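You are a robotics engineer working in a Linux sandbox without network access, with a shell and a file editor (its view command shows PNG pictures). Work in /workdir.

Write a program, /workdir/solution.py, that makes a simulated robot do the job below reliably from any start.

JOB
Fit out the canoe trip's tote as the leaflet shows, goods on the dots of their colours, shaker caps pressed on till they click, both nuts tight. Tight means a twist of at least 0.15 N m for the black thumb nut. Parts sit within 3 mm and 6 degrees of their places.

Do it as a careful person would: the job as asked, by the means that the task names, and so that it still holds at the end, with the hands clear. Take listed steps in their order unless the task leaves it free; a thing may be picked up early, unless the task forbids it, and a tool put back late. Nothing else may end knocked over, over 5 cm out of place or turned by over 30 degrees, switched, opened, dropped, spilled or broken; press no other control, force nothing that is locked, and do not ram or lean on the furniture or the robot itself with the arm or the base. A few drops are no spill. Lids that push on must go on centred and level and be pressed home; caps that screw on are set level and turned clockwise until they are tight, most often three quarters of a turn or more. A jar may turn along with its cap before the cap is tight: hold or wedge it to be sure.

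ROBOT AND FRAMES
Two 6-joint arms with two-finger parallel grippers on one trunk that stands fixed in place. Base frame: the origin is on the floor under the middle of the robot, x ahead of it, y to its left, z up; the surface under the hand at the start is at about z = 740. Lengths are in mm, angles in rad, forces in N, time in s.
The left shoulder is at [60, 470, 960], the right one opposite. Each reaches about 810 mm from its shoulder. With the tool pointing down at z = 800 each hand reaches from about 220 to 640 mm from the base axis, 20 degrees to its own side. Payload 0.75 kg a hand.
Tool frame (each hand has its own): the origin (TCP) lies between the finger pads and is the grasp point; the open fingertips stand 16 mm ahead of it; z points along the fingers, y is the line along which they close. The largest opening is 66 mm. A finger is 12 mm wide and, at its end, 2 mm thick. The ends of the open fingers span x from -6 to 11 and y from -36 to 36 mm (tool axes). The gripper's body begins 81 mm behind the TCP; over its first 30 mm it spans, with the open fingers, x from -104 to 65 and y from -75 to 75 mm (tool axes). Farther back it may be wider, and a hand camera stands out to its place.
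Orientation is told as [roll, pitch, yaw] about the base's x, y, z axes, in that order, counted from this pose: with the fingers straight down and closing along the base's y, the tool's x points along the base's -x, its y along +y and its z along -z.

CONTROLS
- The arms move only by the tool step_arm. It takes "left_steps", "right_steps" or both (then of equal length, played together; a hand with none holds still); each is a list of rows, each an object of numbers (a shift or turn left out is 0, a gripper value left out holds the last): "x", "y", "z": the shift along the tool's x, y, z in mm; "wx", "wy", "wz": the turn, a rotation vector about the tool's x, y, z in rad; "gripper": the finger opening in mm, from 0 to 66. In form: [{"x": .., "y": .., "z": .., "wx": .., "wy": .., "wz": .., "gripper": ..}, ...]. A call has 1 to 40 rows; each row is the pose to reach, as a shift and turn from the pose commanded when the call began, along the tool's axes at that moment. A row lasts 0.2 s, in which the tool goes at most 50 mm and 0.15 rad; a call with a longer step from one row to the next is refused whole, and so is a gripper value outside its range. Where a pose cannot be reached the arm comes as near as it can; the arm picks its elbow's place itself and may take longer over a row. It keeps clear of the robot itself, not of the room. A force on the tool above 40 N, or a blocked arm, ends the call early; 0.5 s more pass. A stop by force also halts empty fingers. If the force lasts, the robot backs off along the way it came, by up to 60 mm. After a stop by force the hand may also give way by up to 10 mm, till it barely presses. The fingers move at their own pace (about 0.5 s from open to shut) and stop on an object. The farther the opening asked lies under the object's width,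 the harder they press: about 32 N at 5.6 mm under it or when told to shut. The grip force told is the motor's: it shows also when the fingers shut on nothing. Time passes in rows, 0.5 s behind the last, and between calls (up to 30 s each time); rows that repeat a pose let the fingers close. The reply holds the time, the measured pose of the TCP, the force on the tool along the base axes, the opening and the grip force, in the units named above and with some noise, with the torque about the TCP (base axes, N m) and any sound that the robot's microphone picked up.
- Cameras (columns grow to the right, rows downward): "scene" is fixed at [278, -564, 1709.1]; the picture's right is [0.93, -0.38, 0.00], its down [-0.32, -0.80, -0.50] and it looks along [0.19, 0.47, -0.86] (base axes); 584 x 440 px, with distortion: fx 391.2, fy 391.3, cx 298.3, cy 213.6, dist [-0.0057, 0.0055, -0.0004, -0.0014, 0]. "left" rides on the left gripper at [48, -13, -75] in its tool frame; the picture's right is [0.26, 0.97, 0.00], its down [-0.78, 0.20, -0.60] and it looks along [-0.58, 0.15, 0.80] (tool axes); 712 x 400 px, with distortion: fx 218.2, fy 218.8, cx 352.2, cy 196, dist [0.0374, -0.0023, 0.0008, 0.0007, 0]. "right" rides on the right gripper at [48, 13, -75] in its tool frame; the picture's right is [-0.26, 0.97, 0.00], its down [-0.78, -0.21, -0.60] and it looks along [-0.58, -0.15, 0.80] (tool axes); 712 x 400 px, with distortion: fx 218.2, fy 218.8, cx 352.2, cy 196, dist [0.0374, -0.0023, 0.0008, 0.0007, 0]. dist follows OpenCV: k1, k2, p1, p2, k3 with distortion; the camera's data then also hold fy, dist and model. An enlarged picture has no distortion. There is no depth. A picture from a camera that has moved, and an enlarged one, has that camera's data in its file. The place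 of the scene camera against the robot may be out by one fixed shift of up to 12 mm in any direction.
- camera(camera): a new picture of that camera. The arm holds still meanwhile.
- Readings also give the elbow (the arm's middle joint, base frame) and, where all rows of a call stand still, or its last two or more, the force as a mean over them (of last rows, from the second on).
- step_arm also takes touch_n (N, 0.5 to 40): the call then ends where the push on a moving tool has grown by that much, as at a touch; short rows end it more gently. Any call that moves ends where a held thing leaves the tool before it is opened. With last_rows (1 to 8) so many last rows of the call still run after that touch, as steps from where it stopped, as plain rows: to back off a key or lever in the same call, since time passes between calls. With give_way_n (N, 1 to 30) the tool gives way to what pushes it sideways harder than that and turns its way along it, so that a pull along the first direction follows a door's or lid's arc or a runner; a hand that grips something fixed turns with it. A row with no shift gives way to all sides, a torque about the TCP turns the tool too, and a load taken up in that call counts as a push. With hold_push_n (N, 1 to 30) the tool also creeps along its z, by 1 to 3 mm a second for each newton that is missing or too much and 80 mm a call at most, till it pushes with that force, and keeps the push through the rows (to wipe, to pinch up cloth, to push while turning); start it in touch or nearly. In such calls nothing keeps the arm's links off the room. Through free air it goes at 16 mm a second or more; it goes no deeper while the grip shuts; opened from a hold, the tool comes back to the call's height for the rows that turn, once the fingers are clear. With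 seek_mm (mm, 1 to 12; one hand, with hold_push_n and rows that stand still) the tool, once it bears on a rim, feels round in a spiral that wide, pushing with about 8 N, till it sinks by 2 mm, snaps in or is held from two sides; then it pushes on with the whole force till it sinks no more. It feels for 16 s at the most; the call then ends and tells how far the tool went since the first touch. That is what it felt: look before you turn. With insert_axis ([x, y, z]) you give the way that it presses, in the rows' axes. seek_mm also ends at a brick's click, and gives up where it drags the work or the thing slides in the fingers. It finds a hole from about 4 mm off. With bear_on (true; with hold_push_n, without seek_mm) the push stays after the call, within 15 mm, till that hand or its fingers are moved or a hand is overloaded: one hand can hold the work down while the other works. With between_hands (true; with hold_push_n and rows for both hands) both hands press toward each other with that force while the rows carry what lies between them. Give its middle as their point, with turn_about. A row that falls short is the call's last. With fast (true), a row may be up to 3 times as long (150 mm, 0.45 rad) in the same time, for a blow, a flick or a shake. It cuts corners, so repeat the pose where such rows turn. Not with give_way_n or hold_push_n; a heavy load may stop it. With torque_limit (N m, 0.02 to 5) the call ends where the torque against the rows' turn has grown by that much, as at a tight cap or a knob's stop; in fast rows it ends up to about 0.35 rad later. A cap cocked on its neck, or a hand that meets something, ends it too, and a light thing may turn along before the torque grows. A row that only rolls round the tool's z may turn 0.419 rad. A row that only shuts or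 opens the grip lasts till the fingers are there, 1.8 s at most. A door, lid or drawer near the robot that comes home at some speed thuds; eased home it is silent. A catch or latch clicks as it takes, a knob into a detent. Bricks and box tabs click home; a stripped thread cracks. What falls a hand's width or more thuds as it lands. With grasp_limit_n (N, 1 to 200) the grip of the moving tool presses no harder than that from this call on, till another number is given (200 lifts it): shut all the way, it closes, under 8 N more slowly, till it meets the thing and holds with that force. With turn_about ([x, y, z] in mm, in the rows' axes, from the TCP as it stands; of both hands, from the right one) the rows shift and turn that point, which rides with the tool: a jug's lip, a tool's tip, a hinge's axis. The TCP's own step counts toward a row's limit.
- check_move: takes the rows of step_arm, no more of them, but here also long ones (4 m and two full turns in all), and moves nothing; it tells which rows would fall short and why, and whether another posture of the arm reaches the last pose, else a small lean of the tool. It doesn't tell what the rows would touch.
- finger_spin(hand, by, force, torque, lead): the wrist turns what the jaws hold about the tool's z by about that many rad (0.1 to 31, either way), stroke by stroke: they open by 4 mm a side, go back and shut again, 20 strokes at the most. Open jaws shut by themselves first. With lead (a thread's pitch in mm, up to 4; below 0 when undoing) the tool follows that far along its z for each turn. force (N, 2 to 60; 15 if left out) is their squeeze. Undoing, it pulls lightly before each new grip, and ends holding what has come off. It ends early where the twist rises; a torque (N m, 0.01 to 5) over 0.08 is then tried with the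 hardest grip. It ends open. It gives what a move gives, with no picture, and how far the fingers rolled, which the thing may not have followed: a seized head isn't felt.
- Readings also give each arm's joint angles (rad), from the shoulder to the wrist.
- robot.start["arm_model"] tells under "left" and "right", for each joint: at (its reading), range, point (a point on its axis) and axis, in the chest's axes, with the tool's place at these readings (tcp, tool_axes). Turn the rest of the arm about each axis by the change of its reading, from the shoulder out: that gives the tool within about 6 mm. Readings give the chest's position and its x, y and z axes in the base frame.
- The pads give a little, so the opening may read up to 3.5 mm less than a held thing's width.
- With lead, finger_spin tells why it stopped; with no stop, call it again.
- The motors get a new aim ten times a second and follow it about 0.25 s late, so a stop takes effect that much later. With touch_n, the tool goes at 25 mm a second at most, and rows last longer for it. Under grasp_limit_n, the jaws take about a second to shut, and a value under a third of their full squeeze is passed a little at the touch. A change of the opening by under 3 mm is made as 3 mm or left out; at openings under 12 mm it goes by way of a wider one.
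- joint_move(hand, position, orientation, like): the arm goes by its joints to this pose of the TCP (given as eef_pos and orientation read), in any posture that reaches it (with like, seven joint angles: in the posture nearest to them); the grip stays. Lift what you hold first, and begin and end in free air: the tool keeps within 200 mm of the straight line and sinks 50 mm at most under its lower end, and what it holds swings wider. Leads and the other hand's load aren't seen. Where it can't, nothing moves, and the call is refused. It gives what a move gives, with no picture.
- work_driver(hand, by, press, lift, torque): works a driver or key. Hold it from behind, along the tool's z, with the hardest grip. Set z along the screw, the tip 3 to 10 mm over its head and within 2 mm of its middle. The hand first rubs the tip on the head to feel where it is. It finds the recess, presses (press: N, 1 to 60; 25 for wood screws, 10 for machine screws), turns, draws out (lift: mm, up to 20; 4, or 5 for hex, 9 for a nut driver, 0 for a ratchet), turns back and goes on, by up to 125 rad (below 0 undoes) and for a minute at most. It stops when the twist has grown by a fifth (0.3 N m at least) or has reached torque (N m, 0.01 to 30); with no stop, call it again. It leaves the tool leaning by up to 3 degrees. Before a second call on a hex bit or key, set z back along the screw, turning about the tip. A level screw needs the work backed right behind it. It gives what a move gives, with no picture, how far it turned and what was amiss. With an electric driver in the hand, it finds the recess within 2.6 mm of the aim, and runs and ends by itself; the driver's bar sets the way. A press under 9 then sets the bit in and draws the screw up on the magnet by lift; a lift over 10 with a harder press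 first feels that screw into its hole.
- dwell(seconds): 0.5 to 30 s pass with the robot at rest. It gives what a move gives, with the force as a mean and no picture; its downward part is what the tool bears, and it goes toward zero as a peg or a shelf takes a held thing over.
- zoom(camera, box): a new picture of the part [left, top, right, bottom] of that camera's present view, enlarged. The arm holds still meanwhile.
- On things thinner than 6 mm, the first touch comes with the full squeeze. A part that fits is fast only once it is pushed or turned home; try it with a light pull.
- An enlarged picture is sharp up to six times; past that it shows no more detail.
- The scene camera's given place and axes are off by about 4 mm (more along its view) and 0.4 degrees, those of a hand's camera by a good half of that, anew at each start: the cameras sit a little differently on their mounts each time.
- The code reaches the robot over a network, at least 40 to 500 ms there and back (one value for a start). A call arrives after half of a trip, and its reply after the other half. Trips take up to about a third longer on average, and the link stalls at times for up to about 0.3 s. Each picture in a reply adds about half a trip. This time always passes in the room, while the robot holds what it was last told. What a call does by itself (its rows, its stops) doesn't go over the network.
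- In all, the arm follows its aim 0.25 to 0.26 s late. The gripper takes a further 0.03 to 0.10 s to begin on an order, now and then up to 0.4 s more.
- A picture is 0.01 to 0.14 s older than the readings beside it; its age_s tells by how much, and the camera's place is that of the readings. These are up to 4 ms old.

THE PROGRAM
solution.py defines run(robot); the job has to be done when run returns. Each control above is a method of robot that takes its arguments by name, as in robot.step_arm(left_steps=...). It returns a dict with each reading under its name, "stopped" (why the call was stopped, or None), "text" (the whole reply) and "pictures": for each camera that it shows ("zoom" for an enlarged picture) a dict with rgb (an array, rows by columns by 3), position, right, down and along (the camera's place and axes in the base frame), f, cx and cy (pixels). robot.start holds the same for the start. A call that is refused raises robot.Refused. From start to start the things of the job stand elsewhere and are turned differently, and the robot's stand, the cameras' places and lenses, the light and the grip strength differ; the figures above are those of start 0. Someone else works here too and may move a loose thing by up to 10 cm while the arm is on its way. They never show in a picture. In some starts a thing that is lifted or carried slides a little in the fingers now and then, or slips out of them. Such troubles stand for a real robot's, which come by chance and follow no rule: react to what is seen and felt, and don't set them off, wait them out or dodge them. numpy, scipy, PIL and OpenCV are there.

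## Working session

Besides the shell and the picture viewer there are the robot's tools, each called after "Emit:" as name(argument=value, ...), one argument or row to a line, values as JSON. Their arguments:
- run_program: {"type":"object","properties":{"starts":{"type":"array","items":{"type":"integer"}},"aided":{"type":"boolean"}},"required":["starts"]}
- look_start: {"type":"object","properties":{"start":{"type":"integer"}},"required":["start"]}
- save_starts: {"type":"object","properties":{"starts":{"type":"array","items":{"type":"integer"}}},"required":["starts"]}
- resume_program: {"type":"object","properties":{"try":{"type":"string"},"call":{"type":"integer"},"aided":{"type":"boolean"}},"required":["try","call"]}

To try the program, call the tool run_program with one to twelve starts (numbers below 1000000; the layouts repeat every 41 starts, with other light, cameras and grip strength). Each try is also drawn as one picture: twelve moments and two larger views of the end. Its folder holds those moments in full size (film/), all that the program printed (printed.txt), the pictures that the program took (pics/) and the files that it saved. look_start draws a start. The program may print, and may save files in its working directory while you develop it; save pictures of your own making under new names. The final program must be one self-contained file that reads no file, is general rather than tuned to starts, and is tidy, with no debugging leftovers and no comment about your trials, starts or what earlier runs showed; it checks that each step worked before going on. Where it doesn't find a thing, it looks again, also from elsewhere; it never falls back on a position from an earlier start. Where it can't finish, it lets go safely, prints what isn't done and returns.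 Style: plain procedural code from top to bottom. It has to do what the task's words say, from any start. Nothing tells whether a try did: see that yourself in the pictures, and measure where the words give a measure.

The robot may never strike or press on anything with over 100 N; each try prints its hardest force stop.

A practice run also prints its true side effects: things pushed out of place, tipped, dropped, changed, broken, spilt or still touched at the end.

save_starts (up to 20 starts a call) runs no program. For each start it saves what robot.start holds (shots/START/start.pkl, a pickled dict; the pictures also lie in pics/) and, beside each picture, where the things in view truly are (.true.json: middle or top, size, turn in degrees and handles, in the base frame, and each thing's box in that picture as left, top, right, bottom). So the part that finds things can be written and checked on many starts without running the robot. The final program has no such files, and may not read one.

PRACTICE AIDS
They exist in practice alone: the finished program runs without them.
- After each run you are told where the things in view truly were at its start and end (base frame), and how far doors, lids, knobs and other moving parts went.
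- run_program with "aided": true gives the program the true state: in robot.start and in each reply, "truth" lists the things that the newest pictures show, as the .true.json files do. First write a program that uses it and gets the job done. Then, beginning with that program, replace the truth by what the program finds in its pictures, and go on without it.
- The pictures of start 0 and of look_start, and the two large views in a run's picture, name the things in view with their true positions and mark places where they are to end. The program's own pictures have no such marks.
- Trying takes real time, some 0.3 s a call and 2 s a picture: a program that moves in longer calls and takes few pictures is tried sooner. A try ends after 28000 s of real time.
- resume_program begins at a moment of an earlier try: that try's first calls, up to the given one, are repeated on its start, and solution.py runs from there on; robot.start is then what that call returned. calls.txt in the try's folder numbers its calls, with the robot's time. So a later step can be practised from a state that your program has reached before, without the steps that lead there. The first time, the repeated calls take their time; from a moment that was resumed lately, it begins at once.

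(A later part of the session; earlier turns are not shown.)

```bash
cd /workdir/dev; cat src/05_vision.py src/06_calib.py
```

```text
# ---------------------------------------------------------------- pictures and edge fits

WIDE = {"f": 218.2, "cx": 352.2, "cy": 196.0, "size": (712, 400)}


def project(view, points):
    seen = apply(inverse(view["pose"]), points)
    depth = np.maximum(seen[..., 2:], 1e-3)
    return view["f"] * seen[..., :2] / depth + (view["cx"], view["cy"])


def in_frame(view, pixels, margin=3):
    return ((pixels >= margin) & (pixels <= np.array(view["size"]) - 1 - margin)).all(-1)


def wide_view(hand, T):
    return dict(WIDE, pose=T @ true_mount(hand))


def snap(hand, points=None, margin=8):
    """An enlarged picture from a hand's camera, of its whole view or of the part that holds the points."""
    arm = ARMS[hand]
    box = np.array([0, 0, *WIDE["size"]], float)
    if points is not None:
        view = wide_view(hand, tool(hand))
        pixels = np.clip(project(view, points), 0, WIDE["size"])
        middle, half = (pixels.max(0) + pixels.min(0)) / 2, (pixels.max(0) - pixels.min(0)) / 2 + margin
        half = min(356.0, max(half[0], half[1] * 1.78, 60.0)) * np.array([1, 1 / 1.78])
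        middle = np.clip(middle, half, WIDE["size"] - half)
        box = np.concatenate([middle - half, middle + half])
    picture = note(STATE["robot"].zoom(camera=hand, box=[round(v) for v in box]))["pictures"]["zoom"]
    axes = Rotation.from_matrix(np.array([picture["right"], picture["down"], picture["along"]]).T).as_matrix()
    read = pose(picture["position"], axes) @ inverse(MOUNT[hand])
    arm["looks"] += 1
    bias = np.concatenate([read[:3, 3] - arm["read"][:3, 3], turn_of(read @ inverse(arm["read"]))])
    arm["bias"] += (bias - arm["bias"]) / min(arm["looks"], 8)
    q = arm["q"] = backward(hand, read)
    carry_along(hand)
    rgb = np.asarray(picture["rgb"], np.uint8)
    view = {"hand": hand, "q": q, "tool": true_tool(hand, q), "width": arm["width"], "rgb": rgb,
            "size": rgb.shape[1::-1], "f": picture["f"], "cx": picture["cx"], "cy": picture["cy"]}
    view["pose"] = view["tool"] @ true_mount(hand)
    view["hands"] = fingers(view["tool"], arm["width"]) + other_arm(hand)
    view['call'] = STATE['calls']; LOG.append(('view', {k: (cv2.imencode('.jpg', v, [1, 97])[1] if k == 'rgb' else v) for k, v in view.items()}, [dict(t) for t in THINGS], STATE.get('truth'), {h: ARMS[h]['trim'].copy() for h in HANDS}))  #DBG
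    return view


def toned(view, coarse=1):
    """The picture with its dark parts lifted and its grain smoothed."""
    if ("toned", coarse) not in view:
        view["toned", coarse] = cv2.GaussianBlur(np.sqrt(view["rgb"].astype(np.float32) * 255),
                                                 (0, 0), 0.4 + 0.4 * coarse)
    return view["toned", coarse]


def sampled(image, pixels, outside=None):
    border = {"borderMode": cv2.BORDER_REPLICATE} if outside is None else {"borderValue": (outside,) * 3}
    return cv2.remap(image, pixels.astype(np.float32), None, cv2.INTER_LINEAR, **border)


def covered(view, points):
    """Which of the points lie behind the robot's fingers or its other arm."""
    return hidden(points, view["pose"][:3, 3], solids_of(view["hands"], 0.8))


def outline(view, thing, others):
    """The visible edge points of a thing: their places, their pixels and the edges' normals in the picture."""
    form, eye = SHAPES[thing["kind"]], view["pose"][:3, 3]
    rows = [form["edges"]]
    near = apply(inverse(thing["pose"]), eye)
    for a, ra, b, rb in form["barrels"]:
        axis = np.subtract(b, a)
        share = (near - a) @ axis / (axis @ axis)
        aside = near - a - share * axis
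        reach, radius = np.linalg.norm(aside), ra + (rb - ra) * share
        if abs(radius) < reach:
            for s in (-1, 1):
                out = rot_about(axis / np.linalg.norm(axis) * s * math.acos(radius / reach)) @ aside / reach
                rows.append(edge(a + ra * out, b + rb * out))
    rows = np.vstack(rows)
    points = apply(thing["pose"], rows[:, :3])
    pixels = project(view, points)
    along = project(view, points + rows[:, 3:] @ thing["pose"][:3, :3].T) - pixels
    length = np.linalg.norm(along, axis=1)
    keep = np.flatnonzero(in_frame(view, pixels) & (length > 4 * SPREAD[:len(rows)]))
    keep = keep[~hidden(points[keep], eye, solids_of([thing], -0.4))]
    keep = keep[~hidden(points[keep], eye, solids_of(all_but(others, thing), -0.3))]
    keep = keep[~covered(view, points[keep])]
    along = along[keep] / length[keep, None]
    return points[keep], pixels[keep], np.column_stack([along[:, 1], -along[:, 0]])


def edge_profiles(view, pixels, normals, reach, coarse):
    """The colour contrast across each edge point, in half steps from -reach to reach; a step is coarse pixels."""
    steps = np.arange(-2 * reach - 2, 2 * reach + 3) / 2 * coarse
    across = pixels[:, None] + steps[:, None] * normals[:, None]
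    along = np.column_stack([-normals[:, 1], normals[:, 0]])[:, None]
    colours = sum(sampled(toned(view, coarse), across + k * coarse * along) for k in (-1.5, 0.0, 1.5)) / 3
    contrast = np.linalg.norm(colours[:, 4:] - colours[:, :-4], axis=2)
    return np.where(in_frame(view, across[:, 2:-2], 1), contrast, 0)


def edge_rates(view, points, normals):
    """How far each edge moves across itself in the picture for a shift of its point, in pixels per mm."""
    seen = apply(inverse(view["pose"]), points)
    rates = np.column_stack([normals, -(normals * seen[:, :2]).sum(1) / seen[:, 2]]) * view["f"] / seen[:, 2:]
    return rates @ view["pose"][:3, :3].T


def loose(item, shift, turn=0.0, about=None):
    """A thing or view whose pose a fit may change, by about that many mm and degrees along the axes of about."""
    sigma = np.concatenate([np.broadcast_to(shift, 3), np.radians(np.broadcast_to(turn, 3))])
    return {"item": item, "first": item["pose"], "about": twisted(twist_of(item["pose"] if about is None else about)),
            "sigma": np.maximum(sigma, (1e-3, 1e-3, 1e-3, 1e-6, 1e-6, 1e-6))}


def gather(views, things, free, reach, doubt):
    """Edge profiles of the things in the views, with how each answers to the free poses (in sigmas).

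    The profiles are made coarse enough for doubt sigmas to move an edge by no more than a few steps.
    """
    profiles, slopes, owners = [], [], []
    others = THINGS + all_but(things, *THINGS)
    for view in views:
        for index, thing in enumerate(things):
            points, pixels, normals = outline(view, thing, others)
            if not len(points):
                continue
            rates = edge_rates(view, points, normals)
            slope = np.zeros((len(points), 6 * len(free)))
            for k, entry in enumerate(free):
                item = entry["item"]
                way = 1 if item is thing or item is thing.get("on") else -1 if item is view else 0
                if way:
                    local = rates @ entry["about"][:3, :3]
                    arms = apply(inverse(entry["about"]), points)
                    slope[:, 6 * k:6 * k + 6] = way * np.hstack([local, np.cross(arms, local)]) * entry["sigma"]
            coarse = int(np.clip(round(doubt * np.median(np.linalg.norm(slope, axis=1)) / 5), 1, 5))
            profiles.append(edge_profiles(view, pixels, normals, reach, coarse))
            slopes.append(slope / coarse)
            owners.append(np.full(len(points), index))
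    if not profiles:
        return np.zeros((0, 4 * reach + 1)), np.zeros((0, 6 * len(free))), np.zeros(0, int)
    return np.vstack(profiles), np.vstack(slopes), np.concatenate(owners)


def edge_peaks(profiles):
    """Where each profile has its peaks, as a strength from 0 to 1, and the peaks' places to a part of a step."""
    left, middle, right = profiles[:, :-2], profiles[:, 1:-1], profiles[:, 2:]
    peak = (middle > left) & (middle >= right) & (middle > 3.0)
    fine = np.where(peak, 0.5 * (left - right) / np.minimum(left - 2 * middle + right, -1e-6), 0)
    places = (np.arange(middle.shape[1]) - middle.shape[1] // 2 + fine) / 2
    return np.where(peak, middle ** 2 / (middle ** 2 + 10.0 ** 2), 0), places


def best_guess(strength, slopes, state, rng):
    """Search all free poses at once for the shift that puts most edges on peaks."""
    pick = rng.permutation(len(slopes))[:500]
    strength, slopes = strength[pick].astype(np.float32), slopes[pick]
    worth = max(10.0, len(pick) / 6)
    rows, middle = np.arange(len(pick)), strength.shape[1] // 2
    guesses, spread = np.zeros((1, len(state))), 1.0
    for blur, count, keep in ((6.0, 3000, 30), (4.0, 1500, 15), (2.5, 900, 6), (2.0, 500, 1)):
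        table = cv2.sepFilter2D(strength, -1, np.exp(-0.5 * (np.arange(-18, 19) / blur) ** 2), np.ones(1),
                                borderType=cv2.BORDER_CONSTANT)
        table = np.minimum(table, 1.0)
        table[:, [0, -1]] = table.mean()
        scale = np.minimum(spread, blur / (1e-6 + np.sqrt((slopes ** 2).mean(0)))) if spread < 1 else 1.0
        trials = np.vstack([guesses, guesses[rng.integers(len(guesses), size=count)]
                            + scale * rng.normal(size=(count, len(state)))])
        places = np.clip(np.rint(2 * trials @ slopes.T).astype(int) + middle, 0, 2 * middle)
        score = table[rows, places].mean(1) * worth - 0.5 * ((trials + state) ** 2).sum(1) / 2
        guesses, spread = trials[np.argsort(-score)[:keep]], spread * 0.4
    return guesses[0]


def fit(views, things, free, reach=12):
    """Change the free poses so that the things' edges lie on those in the pictures.

    Returns for each thing the share of its visible edge points that found an edge and their number, and leaves
    in each free entry how sure its pose now is (spread, in mm and rad) and what the pictures told of it (weight).
    """
    rng = np.random.default_rng(1)
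    state = np.zeros(6 * len(free))
    for width, doubt in ((reach, 1.0), (4, 0.5), (2, 0.2), (1, 0.0)):
        first = doubt == 1.0
        profiles, slopes, owners = gather(views, things, free, reach if first else 2 * width + 1, doubt)
        if len(profiles) < 6:
            for entry in free:
                entry.update(spread=entry["sigma"], weight=np.zeros((6, 6)))
            return [(0.0, 0)] * len(things)
        strength, places = edge_peaks(profiles)
        change = best_guess(strength, slopes, state, rng) if first else np.zeros(len(state))
        for _ in range(4):
            off = places - (slopes @ change)[:, None]
            merit = strength / (1 + (off / (2.0 if first else max(0.7, 0.6 * width))) ** 2) ** 2
            best = np.arange(len(merit)), merit.argmax(1)
            weights = merit[best]
            told = slopes.T @ (slopes * weights[:, None])
            change = np.linalg.solve(told + np.eye(len(state)), slopes.T @ (weights * places[best]) - state)
        state += change
        for k, entry in enumerate(free):
            move = entry["about"] @ twisted(state[6 * k:6 * k + 6] * entry["sigma"]) @ inverse(entry["about"])
            put(entry["item"], move @ entry["first"])
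    spread = np.sqrt(np.diag(np.linalg.inv(told + np.eye(len(state)))))
    for k, entry in enumerate(free):
        part = slice(6 * k, 6 * k + 6)
        entry.update(spread=spread[part] * entry["sigma"],
                     weight=told[part, part] / np.outer(entry["sigma"], entry["sigma"]))
    found = np.where(np.abs(off[best]) < 1.3, strength[best], 0)
    return [(found[owners == i].mean() if (owners == i).any() else 0.0, int((owners == i).sum()))
            for i in range(len(things))]


def overall(shares):
    """The share of all the edge points of several things that found an edge."""
    shares = np.reshape(shares, (-1, 2))
    return shares[:, 0] @ shares[:, 1] / (shares[:, 1].sum() + 5)


def plan_view(view, z, corner, size, cell):
    """The picture laid onto the level plane at height z, and where in it that plane is in sight of the camera."""
    x, y = np.meshgrid(corner[0] + cell * np.arange(size[0]), corner[1] + cell * np.arange(size[1]))
    pixels = project(view, np.dstack([x, y, 0 * x + z]))
    if "clear" not in view:
        u, v = np.meshgrid(np.arange(0, view["size"][0] + 4, 4.0), np.arange(0, view["size"][1] + 4, 4.0))
        rays = np.column_stack([(u.ravel() - view["cx"]) / view["f"], (v.ravel() - view["cy"]) / view["f"],
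                                np.ones(u.size)])
        view["clear"] = (~covered(view, apply(view["pose"], 130 * rays))).reshape(u.shape).astype(np.float32)
    seen = (sampled(view["clear"], pixels / 4, 0) > 0.99) & in_frame(view, pixels, 1)
    return sampled(toned(view), pixels), seen


# ---------------------------------------------------------------- finding the tote and calibrating the arms

TRIM_SIGMA = np.concatenate([np.radians([3, 2, 2, 6, 3, 3]), [2, 2, 2], np.radians([0.25] * 3),
                             np.radians([1e-3, 0.04, 0.08, 0.2, 0.2, 1e-3]),
                             np.radians([0.1, 0.25, 0.1, 0.1, 0.1, 0.03]),
                             [3, 3, 1.5], np.radians([0.3, 0.3, 1e-3])])


def disc(inner, outer, cell):
    steps = cell * np.arange(-int(outer / cell), int(outer / cell) + 1)
    radius = np.hypot(*np.meshgrid(steps, steps))
    kernel = ((radius >= inner) & (radius <= outer)).astype(np.float32)
    return kernel / kernel.sum()


def find_dots(view, around, radius, yaws):
    """Look for the pattern of coloured dots; returns which dots were seen, and their places on the tote's floor."""
    cell, pad = 2.0, 60
    size = int(2 * radius / cell) + 2 * pad
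    corner = np.array(around[:2]) - cell * size / 2
    image, seen = plan_view(view, TABLE + FLOOR, corner, (size, size), cell)
    image = np.log(image ** 2 / 255 + 12)
    inside, outside = (cv2.filter2D(image, -1, disc(a, b, cell)) for a, b in ((0, 11), (21, 27)))
    uneven = np.sqrt(np.maximum(0, cv2.filter2D(image ** 2, -1, disc(0, 13, cell))
                                - cv2.filter2D(image, -1, disc(0, 13, cell)) ** 2).sum(2))
    tint, whole = inside - outside, cv2.filter2D(seen.astype(np.float32), -1, disc(0, 22, cell)) > 0.97
    likeness = []
    for wanted in DOT_TINTS:
        size_of, share = np.linalg.norm(wanted), tint @ wanted / (wanted @ wanted)
        astray = np.linalg.norm(tint - share[..., None] * wanted, axis=2) / size_of
        likeness.append((whole * np.exp(-(astray / 0.4) ** 2 - (np.log(np.maximum(share, 1e-3)) / 0.6) ** 2
                                        - (uneven / (0.3 * size_of)) ** 2)).astype(np.float32))
    near = [cv2.dilate(like, np.ones((7, 7))) for like in likeness]
    best = (0.0,)
    for yaw in yaws:
        for scale in (0.93, 1.0, 1.07):
            steps = np.rint(scale * DOTS @ rot_z(yaw).T / cell).astype(int)[:, :2]
            total = sum(like[pad + j:size - pad + j, pad + i:size - pad + i] for like, (i, j) in zip(near, steps))
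            row, column = np.unravel_index(total.argmax(), total.shape)
            best = max(best, (total[row, column], steps + (pad + column, pad + row)), key=lambda entry: entry[0])
    which, places = [], []
    for index, (i, j) in enumerate(best[1] if best[0] > 2 else ()):
        patch = likeness[index][j - 5:j + 6, i - 5:i + 6]
        if patch.size == 121 and patch.max() > 0.25:
            weights = np.maximum(patch - 0.6 * patch.max(), 0)
            middle = np.array([weights.sum(0), weights.sum(1)]) @ np.arange(-5, 6) / weights.sum()
            which.append(index)
            places.append([*(corner + cell * (middle + (i, j))), TABLE + FLOOR])
    dbg('    dots', best[0], which)  #DBG
    return which, np.array(places)


def laid_on(model, places):
    """The level pose that lays the model points on the places."""
    a, b = model - model.mean(0), places - places.mean(0)
    yaw = math.atan2((a[:, 0] * b[:, 1] - a[:, 1] * b[:, 0]).sum(), (a[:, :2] * b[:, :2]).sum())
    return flat(*(places.mean(0) - rot_z(yaw) @ model.mean(0))[:2], yaw)


def sight_of_tote(view, around, radius, yaws, doubt):
    """Where the camera stands in the tote's frame, from the dots and then the edges; None if it isn't plain to see."""
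    which, places = find_dots(view, around, radius, yaws)
    if len(which) < 5:
        return None
    tote = {"kind": "tote", "pose": laid_on(DOTS[which], places)}
    pixels, dots, first = project(view, places), apply(tote["pose"], DOTS[which]), view["pose"]
    scale = np.array([40, 40, 10, 0.1, 0.1, 0.1]) * doubt
    frame = pose(first[:3, 3])

    def misfit(x):
        trial = dict(view, pose=frame @ twisted(x * scale) @ inverse(frame) @ first)
        return np.concatenate([(project(trial, dots) - pixels).ravel() / (view["f"] / 250), x])

    change = least_squares(misfit, np.zeros(6), loss="soft_l1").x * scale
    view = dict(view, pose=frame @ twisted(change) @ inverse(frame) @ first)
    for shift, turn in ((2.0, 2.0), (1.0, 0.5)):
        entry = loose(tote, shift, turn)
        (share, count), = fit([view], [tote], [entry], reach=12)
    dbg('    sight', share, count, entry['spread'][:3], np.degrees(entry['spread'][3:]))  #DBG
    if share < 0.45 or count < 150:
        return None
    return {"hand": view["hand"], "q": view["q"], "tote": inverse(view["pose"]) @ tote["pose"],
            "weight": entry["weight"]}


def calibrate(sights):
    """Fit both arms' errors and the tote's place to all sights of the tote; returns the tote's pose."""
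    def camera(sight, trim):
        return true_tool(sight["hand"], sight["q"], trim) @ true_mount(sight["hand"], trim)

    roots = []
    for sight in sights:
        spread = np.linalg.inv(sight["weight"] + 1e-6 * np.eye(6)) + np.diag([0.2, 0.2, 0.2, 6e-4, 6e-4, 6e-4]) ** 2
        roots.append(np.linalg.cholesky(np.linalg.inv(spread)).T)

    def misfits(x):
        trims = {"left": x[3:33] * TRIM_SIGMA, "right": x[33:] * TRIM_SIGMA}
        seat = inverse(flat(*x[:3]))
        return [root @ twist_of(seat @ camera(sight, trims[sight["hand"]]) @ sight["tote"])
                for sight, root in zip(sights, roots)]

    seen = camera(sights[0], ARMS[sights[0]["hand"]]["trim"]) @ sights[0]["tote"]
    first = np.concatenate([seen[:2, 3], [yaw_of(seen)]] + [ARMS[hand]["trim"] / TRIM_SIGMA for hand in HANDS])
    x = least_squares(lambda x: np.concatenate(misfits(x) + [x[3:]]), first,
                      loss="soft_l1", f_scale=3.0, x_scale="jac", max_nfev=25).x
    for hand, trim in zip(HANDS, x[3:].reshape(2, -1) * TRIM_SIGMA):
        ARMS[hand].update(trim=trim, stand=true_stand(hand, trim))
    dbg('  calib', len(sights), x[:2], math.degrees(x[2]), np.array([np.linalg.norm(m) for m in misfits(x)]).round(1))  #DBG
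    return flat(*x[:3])


def lookout(hand, point, eye, yaw):
    """The tool pose whose camera stands at eye and has the point in the clear part of its picture."""
    sight = (np.asarray(point, float) - eye) / np.linalg.norm(np.asarray(point, float) - eye)
    axes = pointing_down(yaw)
    clear = axes @ np.array([-math.sin(0.17), 0.0, math.cos(0.17)])
    turn = np.cross(clear, sight)
    axes = rot_about(turn / (np.linalg.norm(turn) + 1e-9) * math.acos(min(1.0, clear @ sight))) @ axes
    return pose(eye - axes @ MOUNT[hand][:3, 3], axes)


def calibration_stands(hand, tote, count):
    """Joint angles that differ as much as they can and from which the hand sees the dots."""
    rng = np.random.default_rng(2)
    dots, stands = apply(tote["pose"], DOTS), []
    for _ in range(2500):
        eye = apply(tote["pose"], (rng.uniform(-330, 330), rng.uniform(-190, 190), rng.uniform(290, 430)))
        T = lookout(hand, dots.mean(0) + rng.normal(size=3) * (40, 40, 0), eye, rng.uniform(-math.pi, math.pi))
        q = joints_for(hand, T, 0.15)
        if q is None or T[2, 3] < TABLE + STUD + 65 or T[0, 3] > tote["pose"][0, 3] + 60 or T[2, 2] > -0.7:
            continue
        view = wide_view(hand, T)
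        rim = np.vstack([dots + 20 * heading(a) for a in (0, 1.57, 3.14, 4.71)])
        seen = in_frame(view, project(view, rim), 15) & ~hidden(rim, eye, solids_of(fingers(T, OPEN) + [tote], -0.3))
        if seen.reshape(4, 8).all(0).sum() >= 7:
            stands.append(q)
        if len(stands) > 90:
            break
    chosen = [ARMS[hand]["q"]]
    for _ in range(min(count, len(stands))):
        chosen.append(max(stands, key=lambda q: min(np.linalg.norm((q - c) * (2, 2, 1.2, 2, 1.5, 0.5))
                                                    for c in chosen)))
    return sorted(chosen[1:], key=lambda q: q[5] * np.sign(-ARMS[hand]["q"][5] + 1e-6))


def find_tote_and_calibrate():
    sights, tote = [], None
    for hand in HANDS:
        park(hand)
    for hand in HANDS:
        for x, y, yaw in ((470, 30, 0.0), (560, 30, 0.0), (400, 30, 0.0),
                          (480, 30, 3.0), (480, 150, 0.0), (480, -100, 0.0)):
            if tote is not None:
                x, y = (np.array((x, y)) - (470, 30)) / 2 + tote["pose"][:2, 3]
            eye = np.array([min(x - 110, 400), y * 0.6 + 130 * SIDE[hand], 1130])
            q = joints_for(hand, lookout(hand, (x, y, TABLE), eye, -yaw * SIDE[hand]))
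            if q is None:
                continue
            sweep(hand, [q], 40.0)
            view = snap(hand, [(x + a, y + b, TABLE) for a in (-150, 150) for b in (-230, 230)])
            sight = sight_of_tote(view, (x, y), 220, np.radians(np.arange(0, 360, 4)), 1.0)
            if sight:
                break
        else:
            raise Trouble("the tote isn't to be found")
        sights.append(sight)
        tote = {"kind": "tote", "name": "tote", "pose": calibrate(sights)}
        for number, q in enumerate(calibration_stands(hand, tote, 9)):
            sweep(hand, [q], 40.0)
            corners = [(a, b, c) for a in (-140, 140) for b in (-74, 74) for c in (0, WALL)]
            view = snap(hand, apply(tote["pose"], corners))
            sight = sight_of_tote(view, tote["pose"][:3, 3], 50,
                                  yaw_of(tote["pose"]) + np.radians([-8, -4, 0, 4, 8]), 0.5)
            if sight:
                sights.append(sight)
                if number < 2:
                    tote["pose"] = calibrate(sights)
        tote["pose"] = calibrate(sights)
        park(hand)
    LOG.append(('sights', sights))  #DBG
    THINGS.append(tote)
    return tote
```

```bash
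cd /workdir/dev; cat src/08_plan.py
```

```text
# ---------------------------------------------------------------- choosing grips

# For each kind: the places along it and the heights at which the fingers may pinch it, its width there, its top,
# and how high over its seat in the tote it is clear of all around.
HOLDS = {
    "long divider": ((-46, -33, -20, 20, 33, 46), (42,), 5.0, 60.0, 58.0),
    "short divider": ((-44, -36, -28, -21, 21, 28, 36, 44), (42, 49), 5.0, 60.0, 75.0),
    "bar": ((-80, -50, -25, 0, 25, 50, 80), (9.5,), 24.0, 16.0, 41.0),
    "flask": ((0,), (66, 76), 48.6, 114.0, 72.0),
    "tin": ((0,), (66, 76), 46.6, 95.0, 72.0),
    "shaker": ((0,), (60, 67), 47.8, 84.0, 72.0),
    "capped shaker": ((0,), (60, 67, 80), 47.8, 89.0, 72.0),
    "cap": ((0,), (10,), 47.6, 14.0, 35.0),
    "nut": ((0,), (11,), 27.3, 14.4, 30.0),
}
LEANS = np.radians([0, 6, 12, 18, 24, 30, 36, 42, 48, 51, 54, 57, 60, 63, 66])
APPROACH = 55.0


def grip_at(x, z, lean, aside=1.5, cant=0.0):
    """The tool's pose in a thing's frame when the ends of the fingers pinch the point (x, 0, z)."""
    return pose((x, 0, z), rot_x(cant) @ pointing_down(0.0, lean)) @ pose((-aside, 0, -10))


def grips_of(kind):
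    """The ways to hold an upright thing, with their costs, the best first; the bar may be held canted."""
    places, heights = HOLDS[kind][:2]
    grips = []
    for lean, x, z in itertools.product(np.unique([-LEANS, LEANS]), places, heights):
        for cant in (0.0, -0.2, 0.2) if kind == "bar" and abs(lean) < 0.5 else (0.0,):
            low = max(z, 2.0 + 6.5 * math.cos(lean) + 7 * abs(math.sin(lean))) + 12 * abs(cant)
            cost = (lean / 0.6) ** 2 + (x / 90) ** 2 + abs(z - heights[0]) / 100
            grips.append((cost + 10 * abs(cant), grip_at(x, low, lean, 0.0 if kind == "nut" else 1.5, cant)))
    return sorted(grips, key=lambda grip: grip[0])


def turns_of(kind):
    """The turns about its own axis after which a thing looks the same."""
    return [pose(axes=rot_z(turn)) for turn in np.radians(range(0, 360, 10 if kind in ROUND else 180))]


def site(thing, P, base, among=None):
    """A place on the table or on a base where a thing is taken or left; the fingers go straight up and down by rise."""
    _, heights, width, top, high = HOLDS[thing["kind"]]
    snug = base is not None and base["kind"] != "rack"
    others = all_but(among or THINGS, thing)
    return {"thing": thing, "pose": P, "base": base, "stances": {}, "level": [],
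            "opening": min(OPEN, width + (7 if snug else 20 if thing["kind"] in ROUND else 12)),
            "rise": high if snug else max(30.0, top - heights[0] + 22),
            "solids": solids_of(others), "finger solids": solids_of(all_but(others, *named("table")))}


def source_of(thing):
    return site(thing, thing["pose"], thing.get("on"))


def seat_site(thing, base, seat, among=None):
    """The place where a thing is to end; it has to get there in a hand that isn't canted, a nut in an upright one."""
    return dict(site(thing, base["pose"] @ seat, base, among), level=[0, 1] if thing["kind"] == "nut" else [1])


def room_at(place, hand, q):
    parts = arm_parts(hand, q, place["opening"])
    room = min(room_for(parts[2:3], place["solids"]), off_base(hand, q) - 4)
    return room if room < 0 else min(room, room_for(parts[:2], place["finger solids"]) + 2.5)


def strain(q, room):
    """The cost of a posture with a twisted wrist, with a low shoulder, or with little room around the hand."""
    return 0.08 * max(0.0, 11 - room) + 0.02 * q[5] ** 2 + 0.03 * q[3] ** 2 + 10 * max(0.0, q[1] - 1.13)


def stances(place, hand, grip):
    """The turns of the thing about its axis at which the hand can work at the place with this grip, with costs."""
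    key = hand, grip.tobytes()
    if key not in place["stances"]:
        found = place["stances"][key] = []
        fit_to_work = grip[2, 2] < -0.3 and (np.abs(grip[2, place["level"]]) < 0.08).all()
        for turn in turns_of(place["thing"]["kind"]) if fit_to_work else ():
            P = place["pose"] @ turn
            T = P @ grip
            if np.linalg.norm(apply(T, (0, 0, -WRIST_TO_TCP)) - SHOULDER[hand]) > 620:
                continue
            q, top = joints_for(hand, T, 0.08), joints_for(hand, shifted(T, place["rise"] * UP), 0.02)
            room = -1 if q is None or top is None or np.abs(q - top).max() > 0.9 else room_at(place, hand, q)
            if room > 4.5:
                found.append({"cost": strain(q, room) + 2 * max(0.0, 0.62 - top[2]), "pose": P, "q": q})
    return place["stances"][key]


def best_carry(source, target, limit=9.0, hands=HANDS):
    """The best hand, grip and stances for carrying a thing from one place to another; None if there is none."""
    best = None
    for cost, grip in grips_of(source["thing"]["kind"]):
        for hand in hands:
            if cost < limit and stances(source, hand, grip):
                for b in stances(target, hand, grip):
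                    for a in stances(source, hand, grip):
                        total = cost + a["cost"] + b["cost"] + 0.03 * (a["q"][5] - b["q"][5]) ** 2
                        if total < limit:
                            limit = total
                            best = {"cost": total, "hand": hand, "grip": grip, "from": a, "to": b, "onto": target}
    return best


def any_grips(kind):
    """All ways to pinch a thing, with their costs and the width between the fingers.

    Besides the usual ones they come from any side; wooden things may be held across their height, by the fingertips.
    """
    _, heights, width, top, _ = HOLDS[kind]
    grips = [(cost, grip, width) for cost, grip in grips_of(kind)]
    places = np.linspace(-1, 1, 12) * (SPANS[kind][0] - 12) if kind in SPANS else (0,)
    for lean, x in itertools.product(np.radians(range(-180, 180, 12)), places):
        cost = 4 + (x / 70) ** 2
        grips += [(cost + z / 40, grip_at(x, z, lean), width) for z in (top - heights[0], top / 2, heights[0])]
        for bite, face in itertools.product((2.0, 5.0), (-1, 1)) if kind in SPANS and abs(lean) < 1 else ():
            across = grip_at(x, 6.5 * math.cos(lean) + 7 * abs(math.sin(lean)) - bite, lean)
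            grips.append((cost + 3 / bite, pose(top / 2 * UP, rot_x(face * math.pi / 2)) @ across, top))
    return grips


def pick_plan(thing, among=None):
    """The best hand and grip for a thing that lies askew, with the opening and the width; None if there is none."""
    place, turns, choices = site(thing, thing["pose"], None, among), turns_of(thing["kind"]), []
    for cost, grip, width in any_grips(thing["kind"]):
        for turn in turns:
            T = thing["pose"] @ turn @ grip
            if T[2, 2] < -0.4:
                choices.append((cost + 2 * math.acos(max(-1, -T[2, 2])) ** 2 + 3 * T[2, 1] ** 2, turn @ grip, width))
    best, limit, itself = None, 11.0, solids_of([thing])
    for (cost, grip, width), hand in itertools.product(sorted(choices, key=lambda choice: choice[0]), HANDS):
        T, place["opening"] = thing["pose"] @ grip, min(OPEN, width + 14)
        path = [joints_for(hand, T @ pose((0, 0, -back)), 0.03) for back in (0, 25, APPROACH)] if cost < limit else []
        if path and all(q is not None for q in path):
            *tips, palm = hand_parts(hand, T, place["opening"])
            if (min(apply(tip["pose"], skin_of(tip))[:, 2].min() for tip in tips) > TABLE
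                    and room_for([palm], itself) > 8):
                room = min(room_at(place, hand, q) for q in path)
                if room > 4 and cost + strain(path[0], room) < limit:
                    best, limit = (hand, grip, place["opening"], width), cost + strain(path[0], room)
    return best


def can_take(thing, *without):
    """Whether a hand can lift the thing from where it is, if need be with some others gone."""
    among = all_but(THINGS, *without)
    place = site(thing, thing["pose"], thing.get("on"), among)
    return (pick_plan(thing, among) if thing.get("askew") else best_carry(place, place)) is not None


def free_spots(thing):
    """Poses on the table where the thing would stand well clear of all others."""
    table, skin_points = named("table")[0]["pose"], skin_of(thing)
    yaws, room = ((0.0,), 24) if thing["kind"] in ROUND else (np.radians(range(0, 180, 30)), 16)
    solids = solids_of(all_but(THINGS, thing, *named("table")))
    spots = [table @ flat(x, y, yaw, 0.0) for x in range(45, 420, 25) for y in range(-575, 576, 25) for yaw in yaws]
    return [flat(*P[:2, 3], yaw_of(P)) for P in spots
            if on_table(apply(P, skin_points), 15, 430) and gap(apply(P, skin_points), solids) > room]


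def perches():
    """Flat tops in the tote, on which a cap or a nut may wait for the other hand."""
    tops = {"capped shaker": (0,), "tin": (0,), "bar": (-50, 0, 50)}
    return [pose(apply(rider["pose"], (x, 0, HOLDS[rider["kind"]][3])))
            for rider in riders_of(named("tote")[0]) for x in tops.get(rider["kind"], ())]


def on_table(points, near, far):
    """Whether the points lie over the table, between these distances from its front edge."""
    x, y, _ = apply(inverse(named("table")[0]["pose"]), points).T
    return x.min() > near and x.max() < far and np.abs(y).max() < 625


def meeting(giver, own, grip):
    """The posture, high over the table, in which a hand best offers what it holds to the other's grip; or None."""
    rng, taker, choices = np.random.default_rng(6), OTHER[giver], []
    for _ in range(1500):
        axes = Rotation.from_quat(rng.normal(size=4)).as_matrix()
        P = pose(rng.uniform((330, -90, 1000), (480, 90, 1100)), axes) @ pose(-(own[:3, 3] + grip[:3, 3]) / 2)
        qs = [joints_for(hand, P @ hold @ pose((0, 0, -back)), 0.15)
              for hand, hold in ((giver, own), (taker, grip)) for back in (0, APPROACH)]
        if all(q is not None for q in qs):
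            choices.append((sum((q - (0.7, 0.3, 1.3, 0, 1.2, 0)) ** 2 @ (0.3, 1, 1, 1, 2, 0.15) for q in qs), qs))
    solids = solids_of(all_but(THINGS, ARMS[giver]["held"]))
    for _, (offer, _, take_it, come) in sorted(choices, key=lambda choice: choice[0])[:60]:
        giving = moving_parts(giver, offer)
        taking = [part for q in (take_it, come) for part in arm_parts(taker, q, OPEN)[2:]]
        if (min(room_for(giving + taking, solids), off_base(giver, offer), off_base(taker, come)) > 22
                and room_for(taking, solids_of(giving[2:4])) > 10):
            return offer
    return None


def exchange_plan(giver, places):
    """The other hand's grip on what a hand holds, if possible one fit for one of the places, and where they meet."""
    thing, taker = ARMS[giver]["held"], OTHER[giver]
    own, opening = inverse(thing["in hand"]), min(OPEN, HOLDS[thing["kind"]][2] + 18)
    solids = solids_of(hand_parts(giver, own, ARMS[giver]["width"])
                       + fingers(own, min(OPEN, ARMS[giver]["width"] + 14)))
    choices = []
    for cost, grip in grips_of(thing["kind"]):
        for turn in turns_of(thing["kind"]):
            *tips, palm = hand_parts(taker, turn @ grip, opening)
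            room = min(room_for(tips, solids) + 6, room_for([palm], solids))
            if room > 12:
                choices.append((cost + 0.15 * (FAR - room), grip, turn))
    choices.sort(key=lambda choice: choice[0])
    suited = (choice for choice in choices if any(stances(place, taker, choice[1]) for place in places))
    for _, grip, turn in itertools.chain(itertools.islice(suited, 10), choices[:10]):
        offer = meeting(giver, own, turn @ grip)
        if offer is not None:
            return turn @ grip, opening, offer
    raise Trouble(f"the hands find no way to pass the {thing['name']} between them")


def nearest_hand(P):
    return "left" if P[1, 3] > 0 else "right"


def beyond(hand, P):
    """How far a place lies outside the ring in which the hand works upright."""
    distance = np.linalg.norm((P[:3, 3] - SHOULDER[hand])[:2])
    return max(0.0, distance - 555, 330 - distance)


def relay(source, spots, target, hand, limit):
    """The best carry to one of the first spots from which the hand can lift the thing and go on to any target."""
    best, tried = None, []
    for P in spots:
        if len(tried) < 12 and all(np.linalg.norm(P[:3, 3] - other[:3, 3]) > 45 for other in tried):
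            tried.append(P)
            spot = site(source["thing"], P, named("tote")[0] if P[2, 3] > TABLE + WALL else None)
            onward = best_carry(spot, target or spot, limit, [hand])
            there = onward and best_carry(source, spot, (limit - onward["cost"]) / 0.6)
            if there:
                limit, best = 0.6 * there["cost"] + onward["cost"], there
    return best


def next_carry(thing, target):
    """The next carry toward a place: right to it, or to a spot on the table from which the hands manage better."""
    source = source_of(thing)
    direct, first, second = best_carry(source, target), best_carry(source, source), best_carry(target, target)
    if (thing["kind"] not in ROUND or not first or not second
            or direct and direct["cost"] < 0.6 * first["cost"] + second["cost"] + 1):
        return direct
    slack = beyond(first["hand"], source["pose"])
    spots = free_spots(thing) + (perches() if thing["kind"] in ("cap", "nut") else [])
    spots.sort(key=lambda P: 2 * beyond(second["hand"], P) + max(0.0, beyond(first["hand"], P) - slack)
               + 0.1 * np.linalg.norm(P[:3, 3] - source["pose"][:3, 3]))
    shared = sorted(spots, key=lambda P: sum(beyond(hand, P) ** 2 for hand in HANDS))
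    return (relay(source, spots, target, second["hand"], direct["cost"] - 0.8 if direct else 9.0) or direct
            or relay(source, shared, None, second["hand"], 9.0))
```

```bash
cd /workdir/dev; cat src/09_handle.py
```

```text
# ---------------------------------------------------------------- looking, taking and leaving

SLIDES = ([pose(axes=rot_y(turn)) for turn in np.radians(range(-28, 29, 4))]
          + [pose((x, 0, z), rot_y(turn))
             for x in (-5, 0, 5) for z in (-4, 0, 4, 8) for turn in (-0.1, 0, 0.1) if x or z])


def corners_of(thing):
    return apply(thing["pose"], np.vstack(SHAPES[thing["kind"]]["corners"]))


def around(P, half, height):
    return apply(P, [(a * half, b * half, z) for a in (-1, 1) for b in (-1, 1) for z in (0, height)])


def level(thing):
    put(thing, flat(*thing["pose"][:2, 3], yaw_of(thing["pose"])))


def fit_standing(views, thing, doubt=2.5):
    """Fit a thing that stands on the table, with all that is on it; raises Trouble if it isn't there."""
    level(thing)
    group = [thing] + riders_of(thing)
    turn = 0.0 if thing["kind"] in ROUND else 0.3 * doubt
    entry = loose(thing, (doubt, doubt, 0.3 if thing["kind"] == "bar" else 0.8), (0.15, 0.15, turn))
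    shares = fit(views, group, [entry])
    dbg('    fit', thing['name'], overall(shares), sum(n for _, n in shares), 'moved', six(inverse(entry['first']) @ thing['pose']))  #DBG
    if overall(shares) < 0.42:
        put(thing, entry["first"])
        raise Trouble(f"the {thing['name']} isn't where it was")


def fit_rider(views, thing):
    """Fit a thing by itself on the base on which it stands; returns the share of its edges that were found."""
    entry = loose(thing, (2, 2, 0.3), (0.2, 0.2, 0))
    share = overall(fit(views, [thing], [entry]))
    dbg('    rider', thing['name'], share, thing['pose'][:3, 3] - entry['first'][:3, 3])  #DBG
    if share < 0.4:
        thing["pose"] = entry["first"]
    return share


def fit_held(views, hand, base=None):
    """Fit the thing in the hand, which may have slid in the fingers, and the one that it is going to.

    Returns the share of the held thing's edges that were found.
    """
    held, T = ARMS[hand]["held"], tool(hand)
    pinch, group = T @ pose((0, 0, 10)), [] if base is None else [base] + riders_of(base)
    first = held["pose"]

    def in_fingers():
        return loose(held, (1.5, 0.3, 1.5), (0.3, 1.5, 0.3), pinch)

    def fit_all():
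        free = [in_fingers()] + [loose(view, 1.5, 0.3, T) for view in views if view["hand"] != hand]
        if base is not None:
            level(base)
            free.append(loose(base, (2, 2, 0.8), (0.15, 0.15, 0.6), pose((*T[:2, 3], TABLE))))
        shares = fit(views, [held] + group, free)
        dbg('    held', held['name'], np.array(shares[0]), overall(shares[1:]), 'slid', six(inverse(pinch) @ held['pose'] @ inverse(first) @ pinch), 'base', six(inverse(free[-1]['about']) @ free[-1]['item']['pose'] @ inverse(free[-1]['first']) @ free[-1]['about']))  #DBG
        if base is not None and overall(shares[1:]) < 0.4:
            put(base, free[-1]["first"])
            raise Trouble(f"the {base['name']} isn't where it was")
        return overall(shares[:1])

    def best_of(poses):
        tries = []
        for held["pose"] in poses:
            tries.append((overall(fit(views, [held], [in_fingers()])), held["pose"]))
        return max(tries, key=lambda entry: entry[0])

    share = fit_all()
    if share < 0.6 or len(views) > 1 and share < 0.75:
        tries = [(share + 0.1, held["pose"])]
        room = HOLDS[held["kind"]][3] - apply(inverse(first), pinch[:3, 3])[2]
        sunk = best_of([first @ pose(-depth * UP) for depth in np.arange(0, max(room, 0) + 5, 3.0)])[1]
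        for start in (first, sunk):
            tries.append(best_of([pinch @ slide @ inverse(pinch) @ start for slide in SLIDES]))
        held["pose"] = max(tries, key=lambda entry: entry[0])[1]
        share = fit_all()
    held["in hand"] = inverse(T) @ held["pose"]
    return share


def check_held(views, hand, base):
    if fit_held(views, hand, base) < 0.4:
        raise Trouble(f"the {ARMS[hand]['held']['name']} doesn't show in the fingers")


def watch(hand, points, toward, distance=280.0):
    """Move a free hand to where its camera sees as many of the points as it can, looking roughly along toward."""
    rng, middle, stands = np.random.default_rng(4), points.mean(0), []
    solids, blinds = obstacles(hand), solids_of(THINGS + other_arm(hand), -0.6)
    for _ in range(500):
        yaw, pitch = rng.uniform(-math.pi, math.pi), rng.uniform(0.5, 1.3)
        sight = math.cos(pitch) * heading(yaw) - math.sin(pitch) * UP
        eye = middle - sight * distance * rng.uniform(0.8, 1.5)
        T = lookout(hand, middle, eye, yaw + rng.normal() * 0.6)
        q = joints_for(hand, T, 0.1)
        if q is not None and T[2, 3] > TABLE + 190 and T[2, 2] < -0.45:
            view = wide_view(hand, T)
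            seen = (in_frame(view, project(view, points), 20) & ~hidden(points, eye, blinds)
                    & ~hidden(points, eye, solids_of(fingers(T, OPEN), 2.0)))
            stands.append((3 * seen.mean() + abs(sight @ toward) - np.linalg.norm(eye - middle) / distance, q))
    open_wide(hand)
    stands = [q for _, q in sorted(stands, key=lambda stand: -stand[0])
              if room_for(moving_parts(hand, q), solids) >= FAR]
    for q in stands[:6]:
        legs = route(hand, ARMS[hand]["aim"], q)
        if legs:
            return follow(hand, legs)
    raise Trouble(f"the {hand} hand finds no place to look from")


def open_wide(hand):
    if ARMS[hand]["width"] < OPEN - 3:
        set_fingers(hand, OPEN)


def look_before_grasp(thing, hand):
    views = [snap(hand, corners_of(thing), 15)]
    if thing.get("askew"):
        first = thing['pose']  #DBG
        shows = max(overall(fit_askew(views, thing, doubt)) for doubt in (3.5, 1.0)) > 0.4
        dbg('    askew fit', overall(fit(views, [thing], [loose(thing, 0.01)])), six(inverse(first) @ thing['pose']))  #DBG
    else:
        fit_standing(views, thing.get("on") or thing)
        shows = not thing.get("on") or fit_rider(views, thing) >= 0.25 or thing["kind"] not in ROUND
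    if not shows:
        thing["on"] = None
        raise Trouble(f"the {thing['name']} isn't where it was")


def grasp(thing, hand, grip, opening, rise, width):
    """Look at the thing and grip it where it is that wide, from right above or, if it is askew, along the fingers."""
    arm, way = ARMS[hand], -(thing["pose"] @ grip)[:3, 2] if thing.get("askew") else UP
    travel(hand, posture(hand, shifted(thing["pose"] @ grip, rise * way)))
    open_wide(hand)
    look_before_grasp(thing, hand)
    P, T = thing["pose"], thing["pose"] @ grip
    if opening < OPEN - 3:
        set_fingers(hand, opening)
    if thing.get("askew"):
        glide(hand, shifted(T, 0.7 * rise * way))
    glide(hand, shifted(T, 12 * way))
    settle(hand, T, [(0, 0, 10)], 0.6 if thing["kind"] == "nut" else 1.0, way)
    close_on(hand, width)
    dbg('  gripped', thing['name'], arm['width'], six(inverse(T) @ tool(hand)))  #DBG
    if abs(arm["width"] + 1.2 - width) > 3.0:
        set_fingers(hand, opening)
        glide(hand, shifted(T, rise * way))
        raise Trouble(f"the {thing['name']} isn't in the fingers")
    seat = inverse(tool(hand)) @ P
    thing["in hand"] = shifted(seat, (0, -(seat @ grip @ (0, 0, 10, 1))[1], 0))
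    arm["held"], ARMS[OTHER[hand]]["held"] = thing, None


def take(thing, plan):
    """Grip the thing as planned, and lift it."""
    hand, place = plan["hand"], source_of(thing)
    thing["pose"] = plan["from"]["pose"]
    grasp(thing, hand, plan["grip"], place["opening"], place["rise"], HOLDS[thing["kind"]][2])
    thing.update(home=(thing["pose"], thing.get("on")), on=None)
    lift(hand, place["rise"])


def lift(hand, rise):
    """Take the fingers straight up; at the end of the arm's reach the hand leans for it."""
    path = [raised(hand, ARMS[hand]["q"], height) for height in np.linspace(0, rise, 2 + int(rise / 10))[1:]]
    path = [q for q in path if q is not None]
    if path and not sweep(hand, path, 15.0):
        raise Trouble(f"the {hand} hand was stopped on its way up")


def let_go(hand, opening, rise):
    """Open the fingers and lift them straight off the thing."""
    ARMS[hand]["held"] = None
    set_fingers(hand, min(OPEN, opening))
    lift(hand, rise)


def over(hand, P, height):
    """The tool pose that holds the thing in the hand that high over the pose P."""
    return shifted(P @ inverse(ARMS[hand]["held"]["in hand"]), height * UP)


def hover(hand, P, height, marks, within):
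    """Bring the held thing that high over P, with its marks right to within that much sideways."""
    settle(hand, over(hand, P, height), apply(ARMS[hand]["held"]["in hand"], marks), within)


def lower(hand, P, height, pace=6.0):
    """Push the held thing down to that height over P; returns how far over P it got."""
    if not glide(hand, over(hand, P, height), pace, pressing=True):
        raise Trouble(f"the {hand} hand was stopped on its way down")
    dbg('    lower', height, six(inverse(P) @ ARMS[hand]['held']['pose']), ARMS[hand]['force'])  #DBG
    return ARMS[hand]["held"]["pose"][2, 3] - P[2, 3]


def off_by(thing, P, marks=((0, 0, 0),)):
    """How far the thing's marks lie from their places, sideways and in height."""
    miss = apply(thing["pose"], marks) - apply(P, marks)
    return np.linalg.norm(miss[:, :2], axis=1).max(), np.abs(miss[:, 2]).max()


def stand(hand, P, within):
    """Stand the held thing down at P; it is lifted and set down again while it lands too far off."""
    for attempt in range(5):
        hover(hand, P, 3, [(0, 0, 0)], 0.7 * within)
        height = lower(hand, P, -2.5, 4.0)
        if height > 4.0:
            raise Trouble(f"the {ARMS[hand]['held']['name']} doesn't go down")
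        if off_by(ARMS[hand]["held"], P)[0] < within * (1 + 0.15 * attempt):
            return


def enter(hand, P, mouth, ends):
    """Feed the held thing into guides that begin at the height mouth; returns whether it went in."""
    for _ in range(5):
        hover(hand, P, mouth + 3, ends, 0.6)
        if lower(hand, P, mouth - 7, 2.0) < mouth - 4.5:
            return True
    return False


def leave(hand, P, base):
    """Let go of the held thing, which stands at about P."""
    thing = ARMS[hand]["held"]
    thing.update(on=base, pose=pose((*thing["pose"][:2, 3], P[2, 3]), P[:3, :3]))
    place = source_of(thing)
    let_go(hand, place["opening"], place["rise"])


def set_down(hand, P, base):
    """Stand the held thing at P, on the table or on a base."""
    thing = ARMS[hand]["held"]
    travel(hand, posture(hand, over(hand, P, site(thing, P, base)["rise"])))
    fit_held([snap(hand, corners_of(thing), 15)], hand)
    if "divider" in thing["kind"]:
        enter(hand, P, 14, [(-50, 0, 0), (50, 0, 0)])
    else:
        hover(hand, P, 6, [(0, 0, 0)], 1.5)
    lower(hand, P, -3, 3.0)
    leave(hand, P, base)


def hand_over(giver, places):
    """Pass the held thing to the other hand."""
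    thing = ARMS[giver]["held"]
    grip, opening, offer = exchange_plan(giver, places)
    dbg('hand over', giver, thing['name'], six(inverse(thing['in hand'])), six(grip), offer)  #DBG
    travel(giver, offer)
    check_held([snap(giver, corners_of(thing), 15)], giver, None)
    thing["askew"] = True
    grasp(thing, OTHER[giver], grip, opening, APPROACH, HOLDS[thing["kind"]][2])
    set_fingers(giver, min(OPEN, ARMS[giver]["width"] + 14))
    glide(giver, aimed(giver) @ pose((0, 0, -APPROACH)), 10.0)
    park(giver)


def bring_round(hand, places):
    """Pass the held thing from hand to hand till the grip suits one of the places; returns hand, pose and base."""
    thing = ARMS[hand]["held"]
    for passes in range(4):
        if passes:
            hand_over(hand, places)
            hand = OTHER[hand]
        check_held([snap(hand, corners_of(thing), 15)], hand, None)
        for place in places:
            found = stances(place, hand, inverse(thing["in hand"]))
            if found:
                thing["askew"] = False
                return hand, min(found, key=lambda stance: stance["cost"])["pose"], place["base"]
    raise Trouble(f"no grip on the {thing['name']} suits its place")


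def put_back(hand):
    """Stand the held thing where it was taken, or else on the nearest free spot that a hand reaches."""
    thing = ARMS[hand]["held"]
    places = [thing["home"]] if "home" in thing and has_room(thing, thing["home"][0]) else []
    if "divider" not in thing["kind"]:
        spots = sorted(free_spots(thing), key=lambda P: np.linalg.norm(P[:3, 3] - thing["pose"][:3, 3]))
        places += [(P, None) for P in spots[::2]]
    set_down(*bring_round(hand, [site(thing, P, base) for P, base in places]))


def lay_down(hand):
    """Lower the held thing, as it is, till it or the hand is about to touch, and let go of it."""
    solids, path = obstacles(hand), [ARMS[hand]["aim"]]
    for depth in range(3, 450, 3):
        q = joints_for(hand, shifted(aimed(hand), -depth * UP), -0.07)
        if q is None or room_for(moving_parts(hand, q), solids) < 1:
            break
        path.append(q)
    sweep(hand, path, 10.0)
    let_go(hand, ARMS[hand]["width"] + 12, 40)


def free_hands():
    """Put back what a hand still holds, and take both hands up and away."""
    for hand in HANDS:
        if ARMS[hand]["held"] is not None and ARMS[hand]["held"]["kind"] in HOLDS and ARMS[hand]["width"] > 2:
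            try:
                put_back(hand)
            except Trouble as trouble:
                print(f"Mishap: {trouble}.")
                dbg('TROUBLE', trouble, [f.name for f in traceback.extract_tb(trouble.__traceback__)])  #DBG
            break
    for hand, arm in ARMS.items():
        if arm["held"] is not None and arm["held"]["kind"] in HOLDS:
            arm["held"]["askew"] = True
            if arm["width"] > 2:
                lay_down(hand)
        arm["held"] = None
        if arm["width"] < OPEN - 3:
            set_fingers(hand, min(OPEN, arm["width"] + 10))
        higher = raised(hand, arm["q"], 60.0)
        if higher is not None and tool(hand)[2, 3] < TABLE + 230:
            sweep(hand, [higher], 15.0)
        open_wide(hand)
    for hand in HANDS:
        park(hand)
```

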